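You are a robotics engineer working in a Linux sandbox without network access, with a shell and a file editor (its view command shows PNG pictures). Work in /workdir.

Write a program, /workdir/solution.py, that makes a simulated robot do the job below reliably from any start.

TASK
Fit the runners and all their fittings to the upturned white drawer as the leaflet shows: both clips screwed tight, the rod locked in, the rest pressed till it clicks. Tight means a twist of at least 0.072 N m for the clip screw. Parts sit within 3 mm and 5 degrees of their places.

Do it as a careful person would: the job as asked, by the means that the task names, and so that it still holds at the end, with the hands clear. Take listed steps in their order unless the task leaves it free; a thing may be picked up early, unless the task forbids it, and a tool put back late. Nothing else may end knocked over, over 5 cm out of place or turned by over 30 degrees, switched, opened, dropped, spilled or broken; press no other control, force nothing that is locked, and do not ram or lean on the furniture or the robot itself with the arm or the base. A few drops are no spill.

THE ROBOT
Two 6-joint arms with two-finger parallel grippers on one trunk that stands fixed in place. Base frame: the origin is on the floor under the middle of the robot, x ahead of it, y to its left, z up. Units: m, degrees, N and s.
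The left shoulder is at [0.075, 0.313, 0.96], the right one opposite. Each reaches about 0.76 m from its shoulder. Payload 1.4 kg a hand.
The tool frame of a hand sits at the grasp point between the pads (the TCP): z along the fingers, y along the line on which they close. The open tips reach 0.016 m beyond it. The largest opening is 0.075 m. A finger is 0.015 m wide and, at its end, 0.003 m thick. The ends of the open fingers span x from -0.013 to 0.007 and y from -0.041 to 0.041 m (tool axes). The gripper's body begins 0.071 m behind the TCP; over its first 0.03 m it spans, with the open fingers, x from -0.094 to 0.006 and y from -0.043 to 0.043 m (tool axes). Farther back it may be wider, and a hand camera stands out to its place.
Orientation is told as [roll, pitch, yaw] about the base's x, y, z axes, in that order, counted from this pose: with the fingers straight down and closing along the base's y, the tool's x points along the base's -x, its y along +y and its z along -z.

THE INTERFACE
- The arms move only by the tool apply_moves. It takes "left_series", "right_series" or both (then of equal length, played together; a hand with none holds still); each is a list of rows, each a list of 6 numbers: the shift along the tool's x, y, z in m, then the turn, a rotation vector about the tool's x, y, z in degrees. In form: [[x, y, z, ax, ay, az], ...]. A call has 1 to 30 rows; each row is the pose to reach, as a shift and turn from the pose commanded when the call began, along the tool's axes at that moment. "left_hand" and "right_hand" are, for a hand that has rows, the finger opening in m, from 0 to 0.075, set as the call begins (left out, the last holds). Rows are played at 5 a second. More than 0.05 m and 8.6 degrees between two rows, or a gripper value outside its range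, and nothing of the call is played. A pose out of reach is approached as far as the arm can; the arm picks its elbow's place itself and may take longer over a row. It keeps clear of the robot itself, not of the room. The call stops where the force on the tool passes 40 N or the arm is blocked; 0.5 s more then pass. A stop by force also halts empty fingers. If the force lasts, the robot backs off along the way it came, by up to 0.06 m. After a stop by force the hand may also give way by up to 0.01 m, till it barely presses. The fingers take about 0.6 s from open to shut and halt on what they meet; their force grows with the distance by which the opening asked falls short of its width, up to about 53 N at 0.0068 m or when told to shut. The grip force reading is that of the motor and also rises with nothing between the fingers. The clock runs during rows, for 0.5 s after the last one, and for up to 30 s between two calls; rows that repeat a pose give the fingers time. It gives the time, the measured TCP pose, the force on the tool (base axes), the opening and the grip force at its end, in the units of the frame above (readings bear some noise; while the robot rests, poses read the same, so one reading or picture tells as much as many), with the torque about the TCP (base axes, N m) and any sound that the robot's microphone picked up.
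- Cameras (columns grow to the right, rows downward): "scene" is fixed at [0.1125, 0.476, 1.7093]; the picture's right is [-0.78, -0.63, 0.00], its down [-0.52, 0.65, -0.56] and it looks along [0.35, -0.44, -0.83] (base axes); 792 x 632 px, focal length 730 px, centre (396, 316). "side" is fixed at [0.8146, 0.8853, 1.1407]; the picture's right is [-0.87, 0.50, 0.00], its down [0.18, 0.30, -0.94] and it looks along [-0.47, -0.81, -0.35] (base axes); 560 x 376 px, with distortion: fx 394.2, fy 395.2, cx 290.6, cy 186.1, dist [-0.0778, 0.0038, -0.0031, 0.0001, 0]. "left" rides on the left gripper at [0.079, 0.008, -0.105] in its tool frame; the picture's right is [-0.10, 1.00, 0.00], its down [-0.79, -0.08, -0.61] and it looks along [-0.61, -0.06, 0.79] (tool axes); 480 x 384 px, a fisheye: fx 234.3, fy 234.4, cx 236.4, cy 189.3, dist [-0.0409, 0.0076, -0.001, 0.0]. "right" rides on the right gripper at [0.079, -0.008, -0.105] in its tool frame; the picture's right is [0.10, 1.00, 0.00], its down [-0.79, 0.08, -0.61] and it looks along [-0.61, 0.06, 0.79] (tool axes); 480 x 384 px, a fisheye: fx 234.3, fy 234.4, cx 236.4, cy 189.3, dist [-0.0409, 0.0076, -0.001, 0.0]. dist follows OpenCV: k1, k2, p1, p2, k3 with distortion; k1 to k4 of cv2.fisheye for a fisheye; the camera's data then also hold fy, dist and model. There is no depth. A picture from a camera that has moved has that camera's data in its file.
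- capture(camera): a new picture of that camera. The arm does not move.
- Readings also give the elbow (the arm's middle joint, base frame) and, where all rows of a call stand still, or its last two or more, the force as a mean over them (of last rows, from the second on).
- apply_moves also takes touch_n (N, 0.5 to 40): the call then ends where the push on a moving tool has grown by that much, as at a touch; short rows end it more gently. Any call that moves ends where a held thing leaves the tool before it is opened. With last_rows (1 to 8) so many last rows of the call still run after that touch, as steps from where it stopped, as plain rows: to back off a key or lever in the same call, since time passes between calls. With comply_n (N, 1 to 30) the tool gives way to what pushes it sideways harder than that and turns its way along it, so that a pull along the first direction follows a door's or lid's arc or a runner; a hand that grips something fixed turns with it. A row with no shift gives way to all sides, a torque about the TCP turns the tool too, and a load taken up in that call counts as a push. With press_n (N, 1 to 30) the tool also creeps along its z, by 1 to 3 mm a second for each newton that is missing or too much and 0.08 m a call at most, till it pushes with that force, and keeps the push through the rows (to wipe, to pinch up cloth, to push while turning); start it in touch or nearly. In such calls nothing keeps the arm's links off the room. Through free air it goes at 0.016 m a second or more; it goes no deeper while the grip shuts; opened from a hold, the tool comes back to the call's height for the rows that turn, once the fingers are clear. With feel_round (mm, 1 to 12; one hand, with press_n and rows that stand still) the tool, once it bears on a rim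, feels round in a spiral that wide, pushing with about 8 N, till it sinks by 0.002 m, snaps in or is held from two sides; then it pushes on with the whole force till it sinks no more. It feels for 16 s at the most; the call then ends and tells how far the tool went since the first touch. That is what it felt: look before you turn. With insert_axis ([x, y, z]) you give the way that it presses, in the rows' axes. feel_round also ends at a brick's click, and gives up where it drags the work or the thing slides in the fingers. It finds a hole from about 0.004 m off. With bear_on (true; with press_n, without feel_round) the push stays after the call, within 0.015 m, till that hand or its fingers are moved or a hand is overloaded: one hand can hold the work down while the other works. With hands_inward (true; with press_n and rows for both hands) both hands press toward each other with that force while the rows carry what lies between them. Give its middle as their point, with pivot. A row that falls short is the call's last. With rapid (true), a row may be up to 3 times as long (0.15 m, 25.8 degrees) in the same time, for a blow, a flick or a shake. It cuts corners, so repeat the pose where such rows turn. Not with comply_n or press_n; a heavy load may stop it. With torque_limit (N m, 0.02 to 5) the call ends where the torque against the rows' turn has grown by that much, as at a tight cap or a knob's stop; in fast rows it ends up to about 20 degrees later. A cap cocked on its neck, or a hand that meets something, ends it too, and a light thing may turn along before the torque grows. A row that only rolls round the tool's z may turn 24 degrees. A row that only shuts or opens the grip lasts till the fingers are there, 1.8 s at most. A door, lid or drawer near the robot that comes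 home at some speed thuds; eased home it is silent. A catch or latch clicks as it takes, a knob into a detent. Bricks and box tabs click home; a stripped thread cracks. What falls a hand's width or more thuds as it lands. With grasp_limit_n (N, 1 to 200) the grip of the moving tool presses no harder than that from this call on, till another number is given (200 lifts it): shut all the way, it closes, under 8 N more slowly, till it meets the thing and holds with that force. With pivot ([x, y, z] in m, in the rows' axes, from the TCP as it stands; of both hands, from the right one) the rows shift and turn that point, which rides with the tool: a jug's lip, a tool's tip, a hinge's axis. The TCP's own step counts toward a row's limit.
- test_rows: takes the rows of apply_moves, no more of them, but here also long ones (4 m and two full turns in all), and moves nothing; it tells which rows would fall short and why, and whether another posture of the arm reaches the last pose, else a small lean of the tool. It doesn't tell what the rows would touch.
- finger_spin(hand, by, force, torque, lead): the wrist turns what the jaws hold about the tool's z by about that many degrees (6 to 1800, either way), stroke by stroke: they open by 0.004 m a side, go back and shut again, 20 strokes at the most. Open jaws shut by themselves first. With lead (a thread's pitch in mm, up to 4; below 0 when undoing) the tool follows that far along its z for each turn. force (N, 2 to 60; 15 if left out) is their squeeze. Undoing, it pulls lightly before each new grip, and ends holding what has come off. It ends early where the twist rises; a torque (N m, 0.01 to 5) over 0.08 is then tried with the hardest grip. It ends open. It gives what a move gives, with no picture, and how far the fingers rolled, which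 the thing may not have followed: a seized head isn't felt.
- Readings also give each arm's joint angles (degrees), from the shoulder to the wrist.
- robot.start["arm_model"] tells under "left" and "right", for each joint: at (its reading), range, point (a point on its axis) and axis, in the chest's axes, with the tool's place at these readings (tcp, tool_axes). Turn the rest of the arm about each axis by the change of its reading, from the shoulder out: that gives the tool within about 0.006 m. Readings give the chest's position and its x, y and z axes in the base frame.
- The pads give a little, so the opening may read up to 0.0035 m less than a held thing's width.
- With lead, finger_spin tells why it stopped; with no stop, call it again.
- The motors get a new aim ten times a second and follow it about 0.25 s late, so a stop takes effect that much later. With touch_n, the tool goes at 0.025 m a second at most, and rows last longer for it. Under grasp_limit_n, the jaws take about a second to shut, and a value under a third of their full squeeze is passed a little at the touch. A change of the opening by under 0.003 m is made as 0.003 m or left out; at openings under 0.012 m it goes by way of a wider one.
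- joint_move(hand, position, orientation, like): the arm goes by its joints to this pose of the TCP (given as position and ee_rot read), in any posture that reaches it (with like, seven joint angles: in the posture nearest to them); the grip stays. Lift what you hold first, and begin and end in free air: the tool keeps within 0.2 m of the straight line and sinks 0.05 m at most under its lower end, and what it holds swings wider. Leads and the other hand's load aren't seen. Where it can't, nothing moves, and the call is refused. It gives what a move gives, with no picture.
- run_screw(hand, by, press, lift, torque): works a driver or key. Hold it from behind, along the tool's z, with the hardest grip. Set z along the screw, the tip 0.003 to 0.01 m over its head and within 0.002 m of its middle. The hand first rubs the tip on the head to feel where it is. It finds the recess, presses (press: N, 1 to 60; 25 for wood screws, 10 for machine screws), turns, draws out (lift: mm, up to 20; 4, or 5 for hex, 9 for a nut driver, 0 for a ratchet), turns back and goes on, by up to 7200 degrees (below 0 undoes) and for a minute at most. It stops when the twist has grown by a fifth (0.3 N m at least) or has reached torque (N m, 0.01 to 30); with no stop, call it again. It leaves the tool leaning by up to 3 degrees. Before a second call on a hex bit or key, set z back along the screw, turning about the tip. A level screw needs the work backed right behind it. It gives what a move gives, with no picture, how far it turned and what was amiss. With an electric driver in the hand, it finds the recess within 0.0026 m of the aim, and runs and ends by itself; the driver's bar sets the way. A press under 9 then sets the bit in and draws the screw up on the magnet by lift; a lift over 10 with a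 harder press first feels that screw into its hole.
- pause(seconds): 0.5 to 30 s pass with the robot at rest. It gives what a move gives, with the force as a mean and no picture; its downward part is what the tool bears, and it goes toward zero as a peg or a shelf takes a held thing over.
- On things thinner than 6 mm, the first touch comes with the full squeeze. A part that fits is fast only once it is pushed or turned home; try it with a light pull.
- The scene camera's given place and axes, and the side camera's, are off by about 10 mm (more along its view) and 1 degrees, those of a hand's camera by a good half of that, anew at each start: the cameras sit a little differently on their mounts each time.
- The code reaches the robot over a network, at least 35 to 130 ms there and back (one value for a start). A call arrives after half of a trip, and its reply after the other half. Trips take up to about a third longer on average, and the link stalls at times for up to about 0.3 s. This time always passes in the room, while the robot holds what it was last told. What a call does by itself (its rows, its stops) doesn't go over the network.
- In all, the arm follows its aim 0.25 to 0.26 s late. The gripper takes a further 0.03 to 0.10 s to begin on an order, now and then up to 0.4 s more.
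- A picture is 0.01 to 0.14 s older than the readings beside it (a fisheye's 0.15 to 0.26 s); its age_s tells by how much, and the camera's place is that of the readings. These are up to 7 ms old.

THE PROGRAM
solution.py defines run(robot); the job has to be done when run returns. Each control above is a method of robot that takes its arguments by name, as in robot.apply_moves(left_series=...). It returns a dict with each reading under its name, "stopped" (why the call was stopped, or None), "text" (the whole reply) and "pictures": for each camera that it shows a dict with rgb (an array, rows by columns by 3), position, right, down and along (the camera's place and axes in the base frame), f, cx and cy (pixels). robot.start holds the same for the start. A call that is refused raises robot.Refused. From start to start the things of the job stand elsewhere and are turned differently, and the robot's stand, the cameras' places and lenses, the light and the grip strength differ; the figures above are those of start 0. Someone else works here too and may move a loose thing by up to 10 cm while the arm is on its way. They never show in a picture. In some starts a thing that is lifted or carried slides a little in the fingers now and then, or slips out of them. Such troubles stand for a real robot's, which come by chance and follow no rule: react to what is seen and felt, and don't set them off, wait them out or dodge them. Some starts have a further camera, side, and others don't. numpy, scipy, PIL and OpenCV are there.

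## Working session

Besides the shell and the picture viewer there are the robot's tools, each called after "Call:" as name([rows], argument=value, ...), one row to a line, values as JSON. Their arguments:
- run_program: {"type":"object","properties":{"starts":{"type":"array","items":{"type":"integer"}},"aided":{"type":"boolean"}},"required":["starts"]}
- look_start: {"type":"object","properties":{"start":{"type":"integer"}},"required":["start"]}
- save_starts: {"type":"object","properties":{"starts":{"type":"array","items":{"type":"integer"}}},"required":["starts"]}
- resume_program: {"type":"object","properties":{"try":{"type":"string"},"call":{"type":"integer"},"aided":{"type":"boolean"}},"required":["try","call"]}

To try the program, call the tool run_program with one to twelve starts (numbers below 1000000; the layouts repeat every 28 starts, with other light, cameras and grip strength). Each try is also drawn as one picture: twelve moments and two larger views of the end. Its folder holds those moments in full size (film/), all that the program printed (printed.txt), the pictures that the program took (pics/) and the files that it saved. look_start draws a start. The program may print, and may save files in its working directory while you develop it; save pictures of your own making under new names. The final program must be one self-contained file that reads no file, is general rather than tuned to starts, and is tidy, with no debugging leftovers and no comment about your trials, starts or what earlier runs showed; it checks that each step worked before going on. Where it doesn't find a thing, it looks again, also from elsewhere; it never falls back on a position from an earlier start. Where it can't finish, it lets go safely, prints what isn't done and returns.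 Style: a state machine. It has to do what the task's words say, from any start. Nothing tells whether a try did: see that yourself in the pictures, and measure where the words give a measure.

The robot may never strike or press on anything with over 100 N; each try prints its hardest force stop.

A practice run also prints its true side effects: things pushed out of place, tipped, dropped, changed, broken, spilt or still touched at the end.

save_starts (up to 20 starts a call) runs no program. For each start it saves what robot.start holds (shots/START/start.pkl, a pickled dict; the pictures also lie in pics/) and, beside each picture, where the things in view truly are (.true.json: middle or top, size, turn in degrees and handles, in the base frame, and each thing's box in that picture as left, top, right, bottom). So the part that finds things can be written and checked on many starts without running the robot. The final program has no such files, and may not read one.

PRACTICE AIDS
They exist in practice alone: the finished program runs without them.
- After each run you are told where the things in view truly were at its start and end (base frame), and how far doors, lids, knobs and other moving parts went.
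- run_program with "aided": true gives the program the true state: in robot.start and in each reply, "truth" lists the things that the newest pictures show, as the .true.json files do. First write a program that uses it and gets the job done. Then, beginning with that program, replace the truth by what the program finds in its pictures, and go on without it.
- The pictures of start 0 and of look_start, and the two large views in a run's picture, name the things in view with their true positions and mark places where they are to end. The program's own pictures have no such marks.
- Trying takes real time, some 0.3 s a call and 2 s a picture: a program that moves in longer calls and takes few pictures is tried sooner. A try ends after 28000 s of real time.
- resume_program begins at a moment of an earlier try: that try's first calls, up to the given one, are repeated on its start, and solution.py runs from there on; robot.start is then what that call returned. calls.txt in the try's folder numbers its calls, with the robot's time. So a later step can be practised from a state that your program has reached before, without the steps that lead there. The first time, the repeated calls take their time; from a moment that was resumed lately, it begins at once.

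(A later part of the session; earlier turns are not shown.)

Call:
run_program(starts=[622,623,624,625,626,627,628,629,630,631,632,633], aided=true)

```text
start 622: the program ran to its end; ended at 1908 s after 885 calls; force stops 1, the hardest at 40 N; side effects: none; picture: runs/040_start622/film.png
truly, at the start (base frame, m): left locking clip middle [0.388, 0.27, 0.741], turned -90.0 degrees; right locking clip middle [0.388, -0.3, 0.741], turned -90.0 degrees; pinion rod middle [0.503, 0.381, 0.756], turned 0.0 degrees; release lever middle [0.472, 0.27, 0.743], turned -90.0 degrees; height wheel middle [0.423, 0.33, 0.739], turned -90.0 degrees; left runner middle [0.503, 0.197, 0.754], turned -90.0 degrees; end buffer middle [0.367, 0.427, 0.728], turned 109.0 degrees; soft close damper middle [0.568, 0.26, 0.743], turned -90.0 degrees; white rod bearing middle [0.313, 0.394, 0.731], turned 178.0 degrees; rod lock middle [0.608, 0.315, 0.74], turned -90.0 degrees; clip screw middle [0.368, -0.36, 0.739], turned -90.0 degrees; release lever middle [0.472, -0.3, 0.743], turned -90.0 degrees; height wheel middle [0.691, -0.189, 0.728], turned -16.0 degrees; right runner middle [0.503, -0.227, 0.754], turned -90.0 degrees; end buffer middle [0.71, -0.323, 0.728], turned -78.0 degrees; soft close damper middle [0.568, -0.29, 0.743], turned -90.0 degrees
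truly, at the end (base frame, m): left locking clip middle [0.422, 0.055, 0.808], turned -89.0 degrees; right locking clip middle [0.424, -0.088, 0.808], turned -89.0 degrees; pinion rod middle [0.61, -0.012, 0.839], turned -89.0 degrees; release lever middle [0.436, 0.042, 0.823], turned -89.0 degrees; height wheel middle [0.434, 0.068, 0.819], turned -73.0 degrees; left runner middle [0.514, 0.099, 0.821], turned -89.0 degrees; end buffer middle [0.415, 0.097, 0.831], turned -88.0 degrees; soft close damper middle [0.51, 0.099, 0.832], turned -89.0 degrees; white rod bearing middle [0.608, 0.101, 0.835], turned -88.0 degrees; rod lock middle [0.608, 0.101, 0.851], turned -89.0 degrees; release lever middle [0.437, -0.074, 0.823], turned -89.0 degrees; height wheel middle [0.436, -0.1, 0.819], turned 15.0 degrees; right runner middle [0.518, -0.129, 0.821], turned -89.0 degrees; end buffer middle [0.418, -0.13, 0.831], turned 115.0 degrees; soft close damper middle [0.513, -0.129, 0.832], turned -89.0 degrees; black rod bearing middle [0.612, -0.127, 0.835], turned -89.0 degrees
left: [] troubles 1 sim 1908 calls 885 real 2693 cpu 65 rss

start 623: the program ran to its end; ended at 2641 s after 1227 calls; force stops 1, the hardest at 40 N; side effects: none; picture: runs/040_start623/film.png
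truly, at the start (base frame, m): left locking clip middle [0.438, 0.22, 0.741], turned -90.0 degrees; right locking clip middle [0.438, -0.35, 0.741], turned -90.0 degrees; pinion rod middle [0.553, 0.331, 0.756], turned 0.0 degrees; clip screw middle [0.418, 0.28, 0.739], turned -90.0 degrees; release lever middle [0.522, 0.22, 0.743], turned -90.0 degrees; height wheel middle [0.367, 0.337, 0.728], turned 129.0 degrees; left runner middle [0.553, 0.147, 0.754], turned -90.0 degrees; end buffer middle [0.528, 0.28, 0.741], turned -90.0 degrees; soft close damper middle [0.618, 0.21, 0.743], turned -90.0 degrees; white rod bearing middle [0.748, 0.118, 0.731], turned 70.0 degrees; rod lock middle [0.658, 0.265, 0.74], turned -90.0 degrees; release lever middle [0.522, -0.35, 0.743], turned -90.0 degrees; height wheel middle [0.473, -0.41, 0.739], turned -90.0 degrees; right runner middle [0.553, -0.277, 0.754], turned -90.0 degrees; end buffer middle [0.367, -0.329, 0.728], turned 77.0 degrees; soft close damper middle [0.618, -0.34, 0.743], turned -90.0 degrees
truly, at the end (base frame, m): left locking clip middle [0.46, 0.005, 0.808], turned -92.0 degrees; right locking clip middle [0.457, -0.139, 0.808], turned -91.0 degrees; pinion rod middle [0.645, -0.069, 0.839], turned -91.0 degrees; clip screw middle [0.448, 0.006, 0.81], turned -120.0 degrees; release lever middle [0.472, -0.009, 0.823], turned -91.0 degrees; height wheel middle [0.472, 0.017, 0.819], turned -153.0 degrees; left runner middle [0.553, 0.046, 0.821], turned -91.0 degrees; end buffer middle [0.453, 0.047, 0.831], turned 163.0 degrees; soft close damper middle [0.549, 0.046, 0.832], turned -90.0 degrees; white rod bearing middle [0.647, 0.044, 0.835], turned -91.0 degrees; rod lock middle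 [0.647, 0.044, 0.851], turned -91.0 degrees; release lever middle [0.471, -0.125, 0.823], turned -91.0 degrees; height wheel middle [0.469, -0.151, 0.819], turned -76.0 degrees; right runner middle [0.549, -0.182, 0.821], turned -91.0 degrees; end buffer middle [0.449, -0.18, 0.831], turned -129.0 degrees; soft close damper middle [0.545, -0.182, 0.832], turned -91.0 degrees
left: [] troubles 1 sim 2640 calls 1227 real 3420 cpu 121 rs

start 624: the program ran to its end; ended at 2505 s after 1186 calls; force stops 1, the hardest at 40 N; side effects: none; picture: runs/040_start624/film.png
truly, at the start (base frame, m): left locking clip middle [0.438, 0.27, 0.741], turned -90.0 degrees; right locking clip middle [0.438, -0.3, 0.741], turned -90.0 degrees; pinion rod middle [0.553, 0.38, 0.756], turned 0.0 degrees; clip screw middle [0.418, 0.33, 0.739], turned -90.0 degrees; release lever middle [0.522, 0.27, 0.743], turned -90.0 degrees; height wheel middle [0.503, 0.427, 0.728], turned -4.0 degrees; left runner middle [0.553, 0.197, 0.754], turned -90.0 degrees; end buffer middle [0.579, 0.429, 0.728], turned 56.0 degrees; soft close damper middle [0.619, 0.26, 0.743], turned -90.0 degrees; white rod bearing middle [0.593, 0.315, 0.746], turned -90.0 degrees; rod lock middle [0.745, 0.244, 0.728], turned -13.0 degrees; release lever middle [0.522, -0.3, 0.743], turned -90.0 degrees; height wheel middle [0.368, -0.377, 0.728], turned -16.0 degrees; right runner middle [0.553, -0.227, 0.754], turned -90.0 degrees; end buffer middle [0.424, -0.458, 0.728], turned -38.0 degrees; soft close damper middle [0.618, -0.29, 0.743], turned -90.0 degrees
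truly, at the end (base frame, m): left locking clip middle [0.47, 0.063, 0.808], turned -91.0 degrees; right locking clip middle [0.468, -0.081, 0.808], turned -91.0 degrees; pinion rod middle [0.656, -0.01, 0.839], turned -91.0 degrees; release lever middle [0.483, 0.049, 0.823], turned -90.0 degrees; height wheel middle [0.482, 0.075, 0.819], turned -86.0 degrees; left runner middle [0.563, 0.104, 0.821], turned -91.0 degrees; end buffer middle [0.463, 0.105, 0.831], turned -150.0 degrees; soft close damper middle [0.559, 0.104, 0.832], turned -91.0 degrees; white rod bearing middle [0.657, 0.103, 0.835], turned -90.0 degrees; rod lock middle [0.657, 0.103, 0.851], turned -90.0 degrees; release lever middle [0.481, -0.067, 0.823], turned -91.0 degrees; height wheel middle [0.48, -0.093, 0.819], turned -95.0 degrees; right runner middle [0.561, -0.124, 0.821], turned -90.0 degrees; end buffer middle [0.461, -0.123, 0.831], turned -131.0 degrees; soft close damper middle [0.557, -0.124, 0.832], turned -90.0 degrees; black rod bearing middle [0.655, -0.124, 0.835], turned -90.0 degrees
left: [] troubles 2 sim 2505 calls 1186 real 3233 cpu 98 rss

start 625: the program ran to its end; ended at 2066 s after 948 calls; force stops 1, the hardest at 40 N; side effects: none; picture: runs/040_start625/film.png
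truly, at the start (base frame, m): left locking clip middle [0.238, 0.32, 0.741], turned -90.0 degrees; right locking clip middle [0.238, -0.25, 0.741], turned -90.0 degrees; pinion rod middle [0.353, 0.43, 0.756], turned 0.0 degrees; clip screw middle [0.218, 0.38, 0.739], turned -90.0 degrees; release lever middle [0.55, 0.291, 0.729], turned 10.0 degrees; height wheel middle [0.188, 0.475, 0.728], turned 170.0 degrees; left runner middle [0.353, 0.247, 0.754], turned -90.0 degrees; end buffer middle [0.538, 0.325, 0.728], turned 65.0 degrees; soft close damper middle [0.419, 0.31, 0.743], turned -90.0 degrees; white rod bearing middle [0.393, 0.365, 0.746], turned -90.0 degrees; rod lock middle [0.458, 0.365, 0.74], turned -90.0 degrees; clip screw middle [0.218, -0.31, 0.739], turned -90.0 degrees; release lever middle [0.322, -0.25, 0.743], turned -90.0 degrees; height wheel middle [0.278, -0.403, 0.73], turned -67.0 degrees; right runner middle [0.353, -0.177, 0.754], turned -90.0 degrees; end buffer middle [0.3, -0.412, 0.728], turned -58.0 degrees
truly, at the end (base frame, m): left locking clip middle [0.265, 0.107, 0.808], turned -90.0 degrees; right locking clip middle [0.265, -0.036, 0.808], turned -90.0 degrees; pinion rod middle [0.452, 0.035, 0.839], turned -90.0 degrees; clip screw middle [0.253, 0.107, 0.81], turned -73.0 degrees; release lever middle [0.278, 0.093, 0.823], turned -91.0 degrees; height wheel middle [0.277, 0.119, 0.819], turned 118.0 degrees; left runner middle [0.359, 0.149, 0.821], turned -90.0 degrees; end buffer middle [0.259, 0.148, 0.831], turned 79.0 degrees; soft close damper middle [0.354, 0.149, 0.832], turned -90.0 degrees; white rod bearing middle [0.453, 0.149, 0.835], turned -90.0 degrees; rod lock middle [0.453, 0.149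, 0.851], turned -91.0 degrees; release lever middle [0.278, -0.023, 0.823], turned -90.0 degrees; height wheel middle [0.277, -0.049, 0.819], turned 91.0 degrees; right runner middle [0.358, -0.079, 0.821], turned -90.0 degrees; end buffer middle [0.258, -0.079, 0.831], turned 45.0 degrees; soft close damper middle [0.353, -0.079, 0.832], turned -90.0 degrees
left: [] troubles 1 sim 2066 calls 948 real 2645 cpu 74 rss

start 626: the program ran to its end; ended at 2133 s after 961 calls; force stops 0; side effects: none; picture: runs/040_start626/film.png
truly, at the start (base frame, m): left locking clip middle [0.338, 0.22, 0.741], turned -90.0 degrees; right locking clip middle [0.338, -0.35, 0.741], turned -90.0 degrees; pinion rod middle [0.453, 0.33, 0.756], turned 0.0 degrees; clip screw middle [0.318, 0.28, 0.739], turned -90.0 degrees; release lever middle [0.422, 0.22, 0.743], turned -90.0 degrees; height wheel middle [0.373, 0.28, 0.739], turned -90.0 degrees; left runner middle [0.453, 0.147, 0.754], turned -90.0 degrees; end buffer middle [0.428, 0.28, 0.741], turned -90.0 degrees; soft close damper middle [0.519, 0.21, 0.743], turned -90.0 degrees; white rod bearing middle [0.493, 0.265, 0.746], turned -90.0 degrees; rod lock middle [0.496, 0.379, 0.727], turned -1.0 degrees; release lever middle [0.422, -0.35, 0.743], turned -90.0 degrees; height wheel middle [0.265, -0.209, 0.731], turned -72.0 degrees; right runner middle [0.453, -0.277, 0.754], turned -90.0 degrees; soft close damper middle [0.518, -0.34, 0.743], turned -90.0 degrees; black rod bearing middle [0.493, -0.395, 0.746], turned -90.0 degrees
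truly, at the end (base frame, m): left locking clip middle [0.364, 0.006, 0.808], turned -90.0 degrees; right locking clip middle [0.364, -0.137, 0.808], turned -90.0 degrees; pinion rod middle [0.551, -0.065, 0.839], turned 90.0 degrees; clip screw middle [0.352, 0.006, 0.81], turned -47.0 degrees; release lever middle [0.377, -0.008, 0.823], turned -90.0 degrees; height wheel middle [0.376, 0.018, 0.819], turned 104.0 degrees; left runner middle [0.457, 0.048, 0.821], turned -90.0 degrees; end buffer middle [0.357, 0.048, 0.831], turned -15.0 degrees; soft close damper middle [0.453, 0.048, 0.832], turned -90.0 degrees; white rod bearing middle [0.551, 0.048, 0.835], turned -90.0 degrees; rod lock middle [0.551, 0.048, 0.851], turned -90.0 degrees; clip screw middle [0.352, -0.138, 0.81], turned -2.0 degrees; release lever middle [0.377, -0.123, 0.823], turned -90.0 degrees; height wheel middle [0.376, -0.149, 0.819], turned 178.0 degrees; right runner middle [0.457, -0.18, 0.821], turned -90.0 degrees; end buffer middle [0.357, -0.18, 0.831], turned -95.0 degrees
left: [] troubles 1 sim 2133 calls 961 real 3011 cpu 61 rss

start 627: the program ran to its end; ended at 2088 s after 954 calls; force stops 0; side effects: none; picture: runs/040_start627/film.png
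truly, at the start (base frame, m): left locking clip middle [0.338, 0.37, 0.741], turned -90.0 degrees; right locking clip middle [0.338, -0.2, 0.741], turned -90.0 degrees; pinion rod middle [0.453, 0.48, 0.756], turned 0.0 degrees; clip screw middle [0.318, 0.43, 0.739], turned -90.0 degrees; release lever middle [0.422, 0.37, 0.743], turned -90.0 degrees; height wheel middle [0.657, 0.443, 0.728], turned 173.0 degrees; left runner middle [0.453, 0.297, 0.754], turned -90.0 degrees; end buffer middle [0.263, 0.286, 0.728], turned -131.0 degrees; soft close damper middle [0.519, 0.36, 0.743], turned -90.0 degrees; white rod bearing middle [0.347, 0.527, 0.736], turned 91.0 degrees; rod lock middle [0.636, 0.296, 0.732], turned -90.0 degrees; clip screw middle [0.318, -0.26, 0.739], turned -90.0 degrees; release lever middle [0.422, -0.2, 0.743], turned -90.0 degrees; height wheel middle [0.373, -0.26, 0.739], turned -90.0 degrees; right runner middle [0.453, -0.127, 0.754], turned -90.0 degrees; end buffer middle [0.645, -0.292, 0.731], turned -29.0 degrees
truly, at the end (base frame, m): left locking clip middle [0.366, 0.157, 0.808], turned -90.0 degrees; right locking clip middle [0.365, 0.013, 0.808], turned -90.0 degrees; pinion rod middle [0.552, 0.086, 0.839], turned -90.0 degrees; clip screw middle [0.353, 0.157, 0.81], turned 170.0 degrees; release lever middle [0.378, 0.143, 0.823], turned -90.0 degrees; height wheel middle [0.378, 0.169, 0.819], turned 86.0 degrees; left runner middle [0.458, 0.199, 0.821], turned -90.0 degrees; end buffer middle [0.358, 0.199, 0.831], turned 98.0 degrees; soft close damper middle [0.454, 0.199, 0.832], turned -90.0 degrees; white rod bearing middle [0.552, 0.199, 0.835], turned -89.0 degrees; rod lock middle [0.552, 0.199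, 0.851], turned -90.0 degrees; clip screw middle [0.353, 0.013, 0.81], turned -130.0 degrees; release lever middle [0.378, 0.027, 0.823], turned -90.0 degrees; height wheel middle [0.377, 0.001, 0.819], turned 45.0 degrees; right runner middle [0.458, -0.029, 0.821], turned -90.0 degrees; end buffer middle [0.358, -0.029, 0.831], turned -10.0 degrees
left: [] troubles 0 sim 2088 calls 954 real 2747 cpu 94 rss

start 628: the program ran to its end; ended at 2288 s after 1059 calls; force stops 0; side effects: none; picture: runs/040_start628/film.png
truly, at the start (base frame, m): left locking clip middle [0.388, 0.17, 0.741], turned -90.0 degrees; right locking clip middle [0.388, -0.4, 0.741], turned -90.0 degrees; pinion rod middle [0.503, 0.28, 0.756], turned 0.0 degrees; clip screw middle [0.368, 0.23, 0.739], turned -90.0 degrees; release lever middle [0.472, 0.17, 0.743], turned -90.0 degrees; height wheel middle [0.32, 0.131, 0.729], turned -64.0 degrees; left runner middle [0.503, 0.097, 0.754], turned -90.0 degrees; end buffer middle [0.319, 0.32, 0.728], turned 140.0 degrees; soft close damper middle [0.569, 0.16, 0.743], turned -90.0 degrees; white rod bearing middle [0.543, 0.215, 0.746], turned -90.0 degrees; rod lock middle [0.692, 0.161, 0.731], turned 113.0 degrees; clip screw middle [0.368, -0.46, 0.739], turned -90.0 degrees; release lever middle [0.472, -0.4, 0.743], turned -90.0 degrees; height wheel middle [0.358, -0.558, 0.728], turned 152.0 degrees; right runner middle [0.503, -0.327, 0.754], turned -90.0 degrees; end buffer middle [0.316, -0.477, 0.728], turned 34.0 degrees
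truly, at the end (base frame, m): left locking clip middle [0.416, -0.047, 0.808], turned -90.0 degrees; right locking clip middle [0.416, -0.191, 0.808], turned -90.0 degrees; pinion rod middle [0.602, -0.118, 0.839], turned -90.0 degrees; release lever middle [0.429, -0.061, 0.823], turned -89.0 degrees; height wheel middle [0.428, -0.035, 0.819], turned -42.0 degrees; left runner middle [0.508, -0.005, 0.821], turned -90.0 degrees; end buffer middle [0.408, -0.006, 0.831], turned -159.0 degrees; soft close damper middle [0.504, -0.006, 0.832], turned -90.0 degrees; white rod bearing middle [0.602, -0.005, 0.835], turned -89.0 degrees; rod lock middle [0.602, -0.005, 0.851], turned 91.0 degrees; release lever middle [0.429, -0.177, 0.823], turned -90.0 degrees; height wheel middle [0.428, -0.203, 0.819], turned -36.0 degrees; right runner middle [0.509, -0.233, 0.821], turned -90.0 degrees; end buffer middle [0.409, -0.234, 0.831], turned 111.0 degrees; soft close damper middle [0.504, -0.233, 0.832], turned -90.0 degrees; black rod bearing middle [0.603, -0.233, 0.835], turned -89.0 degrees
left: [] troubles 0 sim 2288 calls 1059 real 2940 cpu 73 rss

start 629: the program ran to its end; ended at 2567 s after 1255 calls; force stops 0; side effects: none; picture: runs/040_start629/film.png
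truly, at the start (base frame, m): left locking clip middle [0.388, 0.22, 0.741], turned -90.0 degrees; right locking clip middle [0.388, -0.35, 0.741], turned -90.0 degrees; pinion rod middle [0.503, 0.33, 0.756], turned 0.0 degrees; clip screw middle [0.368, 0.28, 0.739], turned -90.0 degrees; release lever middle [0.472, 0.22, 0.743], turned -90.0 degrees; height wheel middle [0.423, 0.28, 0.739], turned -90.0 degrees; left runner middle [0.503, 0.147, 0.754], turned -90.0 degrees; end buffer middle [0.478, 0.28, 0.741], turned -90.0 degrees; soft close damper middle [0.692, 0.008, 0.728], turned -168.0 degrees; white rod bearing middle [0.49, 0.377, 0.736], turned 90.0 degrees; rod lock middle [0.698, 0.268, 0.727], turned -141.0 degrees; clip screw middle [0.368, -0.41, 0.739], turned -90.0 degrees; release lever middle [0.425, -0.511, 0.727], turned 99.0 degrees; height wheel middle [0.423, -0.41, 0.739], turned -90.0 degrees; right runner middle [0.503, -0.277, 0.754], turned -90.0 degrees; end buffer middle [0.478, -0.41, 0.741], turned -90.0 degrees
truly, at the end (base frame, m): left locking clip middle [0.415, 0.008, 0.808], turned -90.0 degrees; right locking clip middle [0.413, -0.137, 0.808], turned -91.0 degrees; pinion rod middle [0.601, -0.067, 0.839], turned -91.0 degrees; clip screw middle [0.403, 0.007, 0.81], turned -141.0 degrees; release lever middle [0.428, -0.007, 0.823], turned -91.0 degrees; height wheel middle [0.427, 0.019, 0.819], turned -166.0 degrees; left runner middle [0.508, 0.048, 0.821], turned -90.0 degrees; end buffer middle [0.408, 0.049, 0.831], turned 1.0 degrees; soft close damper middle [0.504, 0.048, 0.832], turned -90.0 degrees; white rod bearing middle [0.602, 0.047, 0.835], turned 89.0 degrees; rod lock middle [0.602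, 0.047, 0.851], turned 89.0 degrees; release lever middle [0.426, -0.123, 0.823], turned -90.0 degrees; height wheel middle [0.425, -0.149, 0.819], turned 89.0 degrees; right runner middle [0.506, -0.18, 0.821], turned -91.0 degrees; end buffer middle [0.406, -0.179, 0.831], turned 164.0 degrees; soft close damper middle [0.501, -0.18, 0.832], turned -90.0 degrees
left: [] troubles 0 sim 2567 calls 1255 real 3274 cpu 96 rss

start 630: the program ran to its end; ended at 2043 s after 899 calls; force stops 0; side effects: none; picture: runs/040_start630/film.png
truly, at the start (base frame, m): left locking clip middle [0.238, 0.37, 0.741], turned -90.0 degrees; right locking clip middle [0.238, -0.2, 0.741], turned -90.0 degrees; pinion rod middle [0.353, 0.481, 0.756], turned 0.0 degrees; clip screw middle [0.168, 0.415, 0.723], turned -107.0 degrees; release lever middle [0.542, 0.37, 0.727], turned 172.0 degrees; height wheel middle [0.17, 0.468, 0.73], turned 167.0 degrees; left runner middle [0.353, 0.297, 0.754], turned -90.0 degrees; end buffer middle [0.306, 0.546, 0.728], turned -157.0 degrees; soft close damper middle [0.418, 0.36, 0.743], turned -90.0 degrees; white rod bearing middle [0.393, 0.415, 0.746], turned -90.0 degrees; rod lock middle [0.458, 0.415, 0.74], turned -90.0 degrees; clip screw middle [0.218, -0.26, 0.739], turned -90.0 degrees; release lever middle [0.322, -0.2, 0.743], turned -90.0 degrees; height wheel middle [0.273, -0.26, 0.739], turned -90.0 degrees; right runner middle [0.353, -0.127, 0.754], turned -90.0 degrees; end buffer middle [0.539, -0.193, 0.728], turned 103.0 degrees
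truly, at the end (base frame, m): left locking clip middle [0.268, 0.157, 0.808], turned -90.0 degrees; right locking clip middle [0.266, 0.012, 0.808], turned -90.0 degrees; pinion rod middle [0.454, 0.084, 0.839], turned -91.0 degrees; release lever middle [0.281, 0.143, 0.823], turned -91.0 degrees; height wheel middle [0.28, 0.169, 0.819], turned 107.0 degrees; left runner middle [0.361, 0.198, 0.821], turned -90.0 degrees; end buffer middle [0.261, 0.198, 0.831], turned 123.0 degrees; soft close damper middle [0.356, 0.198, 0.832], turned -90.0 degrees; white rod bearing middle [0.455, 0.197, 0.835], turned -90.0 degrees; rod lock middle [0.455, 0.197, 0.851], turned 90.0 degrees; release lever middle [0.28, 0.026, 0.823], turned -90.0 degrees; height wheel middle [0.278, 0.0, 0.819], turned -90.0 degrees; right runner middle [0.36, -0.03, 0.821], turned -90.0 degrees; end buffer middle [0.26, -0.03, 0.831], turned -45.0 degrees; soft close damper middle [0.355, -0.03, 0.832], turned -90.0 degrees; black rod bearing middle [0.454, -0.03, 0.835], turned -90.0 degrees
left: [] troubles 0 sim 2043 calls 899 real 2771 cpu 89 rss

start 631: the program ran to its end; ended at 4629 s after 2183 calls; force stops 0; side effects: dr lock0 is still touched; picture: runs/040_start631/film.png
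truly, at the start (base frame, m): left locking clip middle [0.238, 0.27, 0.741], turned -90.0 degrees; right locking clip middle [0.238, -0.3, 0.741], turned -90.0 degrees; pinion rod middle [0.353, 0.38, 0.756], turned 0.0 degrees; clip screw middle [0.218, 0.33, 0.739], turned -90.0 degrees; release lever middle [0.322, 0.27, 0.743], turned -90.0 degrees; height wheel middle [0.278, 0.431, 0.731], turned -2.0 degrees; left runner middle [0.561, 0.352, 0.733], turned -178.0 degrees; end buffer middle [0.328, 0.33, 0.741], turned -90.0 degrees; soft close damper middle [0.419, 0.26, 0.743], turned -90.0 degrees; white rod bearing middle [0.393, 0.315, 0.746], turned -90.0 degrees; rod lock middle [0.458, 0.315, 0.74], turned -90.0 degrees; clip screw middle [0.218, -0.36, 0.739], turned -90.0 degrees; release lever middle [0.322, -0.3, 0.743], turned -90.0 degrees; height wheel middle [0.273, -0.36, 0.739], turned -90.0 degrees; right runner middle [0.353, -0.227, 0.754], turned -90.0 degrees; end buffer middle [0.374, -0.457, 0.728], turned 48.0 degrees
truly, at the end (base frame, m): left locking clip middle [0.266, 0.057, 0.808], turned -90.0 degrees; right locking clip middle [0.265, -0.087, 0.808], turned -90.0 degrees; pinion rod middle [0.459, -0.01, 0.822], turned -79.0 degrees; clip screw middle [0.254, 0.056, 0.81], turned 141.0 degrees; release lever middle [0.279, 0.043, 0.823], turned -90.0 degrees; height wheel middle [0.278, 0.069, 0.819], turned 145.0 degrees; left runner middle [0.32, 0.211, 0.751], turned 68.0 degrees; end buffer middle [0.328, 0.33, 0.741], turned -90.0 degrees; soft close damper middle [0.419, 0.26, 0.743], turned -90.0 degrees; white rod bearing middle [0.393, 0.315, 0.746], turned -90.0 degrees; rod lock middle [0.446, 0.104,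 0.863], turned -90.0 degrees; clip screw middle [0.253, -0.088, 0.81], turned -40.0 degrees; release lever middle [0.278, -0.074, 0.823], turned -90.0 degrees; height wheel middle [0.277, -0.1, 0.819], turned -90.0 degrees; right runner middle [0.358, -0.13, 0.821], turned -90.0 degrees; end buffer middle [0.258, -0.13, 0.831], turned -98.0 degrees
left: ['left runner', 'left lock'] troubles 0 sim 4629 calls 2183 real 4844 cpu 183 rs

start 632: the program ran to its end; ended at 1626 s after 736 calls; force stops 0; side effects: none; picture: runs/040_start632/film.png
truly, at the start (base frame, m): left locking clip middle [0.288, 0.17, 0.741], turned -90.0 degrees; right locking clip middle [0.288, -0.4, 0.741], turned -90.0 degrees; pinion rod middle [0.403, 0.28, 0.756], turned 0.0 degrees; clip screw middle [0.268, 0.23, 0.739], turned -90.0 degrees; release lever middle [0.372, 0.17, 0.743], turned -90.0 degrees; height wheel middle [0.26, 0.328, 0.731], turned -176.0 degrees; left runner middle [0.403, 0.097, 0.754], turned -90.0 degrees; end buffer middle [0.435, 0.342, 0.728], turned -160.0 degrees; soft close damper middle [0.469, 0.16, 0.743], turned -90.0 degrees; white rod bearing middle [0.443, 0.215, 0.746], turned -90.0 degrees; rod lock middle [0.508, 0.215, 0.74], turned -90.0 degrees; clip screw middle [0.268, -0.46, 0.739], turned -90.0 degrees; release lever middle [0.372, -0.4, 0.743], turned -90.0 degrees; height wheel middle [0.619, -0.39, 0.728], turned 1.0 degrees; right runner middle [0.403, -0.327, 0.754], turned -90.0 degrees; end buffer middle [0.21, -0.474, 0.728], turned -67.0 degrees
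truly, at the end (base frame, m): left locking clip middle [0.315, -0.043, 0.808], turned -90.0 degrees; right locking clip middle [0.315, -0.187, 0.808], turned -90.0 degrees; pinion rod middle [0.501, -0.115, 0.839], turned -90.0 degrees; clip screw middle [0.302, -0.043, 0.81], turned 172.0 degrees; release lever middle [0.328, -0.057, 0.823], turned -90.0 degrees; height wheel middle [0.327, -0.031, 0.819], turned 52.0 degrees; left runner middle [0.407, -0.002, 0.821], turned -90.0 degrees; end buffer middle [0.307, -0.001, 0.831], turned -171.0 degrees; soft close damper middle [0.403, -0.002, 0.832], turned -90.0 degrees; white rod bearing middle [0.501, -0.002, 0.835], turned -90.0 degrees; rod lock middle [0.501, -0.002, 0.851], turned -90.0 degrees; clip screw middle [0.302, -0.187, 0.81], turned -36.0 degrees; release lever middle [0.328, -0.173, 0.823], turned -90.0 degrees; height wheel middle [0.327, -0.199, 0.819], turned 94.0 degrees; right runner middle [0.407, -0.229, 0.821], turned -90.0 degrees; end buffer middle [0.307, -0.229, 0.831], turned -97.0 degrees
left: [] troubles 0 sim 1626 calls 736 real 2309 cpu 52 rss

start 633: the program ran to its end; ended at 2611 s after 1209 calls; force stops 0; side effects: none; picture: runs/040_start633/film.png
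truly, at the start (base frame, m): left locking clip middle [0.338, 0.17, 0.741], turned -90.0 degrees; right locking clip middle [0.338, -0.4, 0.741], turned -90.0 degrees; pinion rod middle [0.453, 0.28, 0.756], turned 0.0 degrees; clip screw middle [0.318, 0.23, 0.739], turned -90.0 degrees; release lever middle [0.422, 0.17, 0.743], turned -90.0 degrees; height wheel middle [0.373, 0.23, 0.739], turned -90.0 degrees; left runner middle [0.453, 0.097, 0.754], turned -90.0 degrees; end buffer middle [0.288, 0.331, 0.73], turned 96.0 degrees; soft close damper middle [0.519, 0.16, 0.743], turned -90.0 degrees; white rod bearing middle [0.493, 0.215, 0.746], turned -90.0 degrees; rod lock middle [0.558, 0.215, 0.74], turned -90.0 degrees; release lever middle [0.642, -0.396, 0.729], turned 1.0 degrees; height wheel middle [0.652, -0.296, 0.731], turned -82.0 degrees; right runner middle [0.453, -0.327, 0.754], turned -90.0 degrees; end buffer middle [0.266, -0.475, 0.728], turned -31.0 degrees; soft close damper middle [0.518, -0.39, 0.743], turned -90.0 degrees
truly, at the end (base frame, m): left locking clip middle [0.36, -0.047, 0.808], turned -91.0 degrees; right locking clip middle [0.358, -0.192, 0.808], turned -91.0 degrees; pinion rod middle [0.545, -0.121, 0.839], turned -91.0 degrees; clip screw middle [0.347, -0.048, 0.81], turned 161.0 degrees; release lever middle [0.372, -0.062, 0.823], turned -90.0 degrees; height wheel middle [0.372, -0.036, 0.819], turned -77.0 degrees; left runner middle [0.453, -0.007, 0.821], turned -90.0 degrees; end buffer middle [0.353, -0.006, 0.831], turned 26.0 degrees; soft close damper middle [0.448, -0.007, 0.832], turned -90.0 degrees; white rod bearing middle [0.547, -0.008, 0.835], turned -90.0 degrees; rod lock middle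 [0.547, -0.008, 0.851], turned -90.0 degrees; clip screw middle [0.346, -0.192, 0.81], turned -3.0 degrees; release lever middle [0.371, -0.178, 0.823], turned -91.0 degrees; height wheel middle [0.37, -0.204, 0.819], turned 108.0 degrees; right runner middle [0.45, -0.235, 0.821], turned -91.0 degrees; end buffer middle [0.35, -0.234, 0.831], turned -51.0 degrees
left: [] troubles 0 sim 2611 calls 1209 real 3693 cpu 97 rss
```

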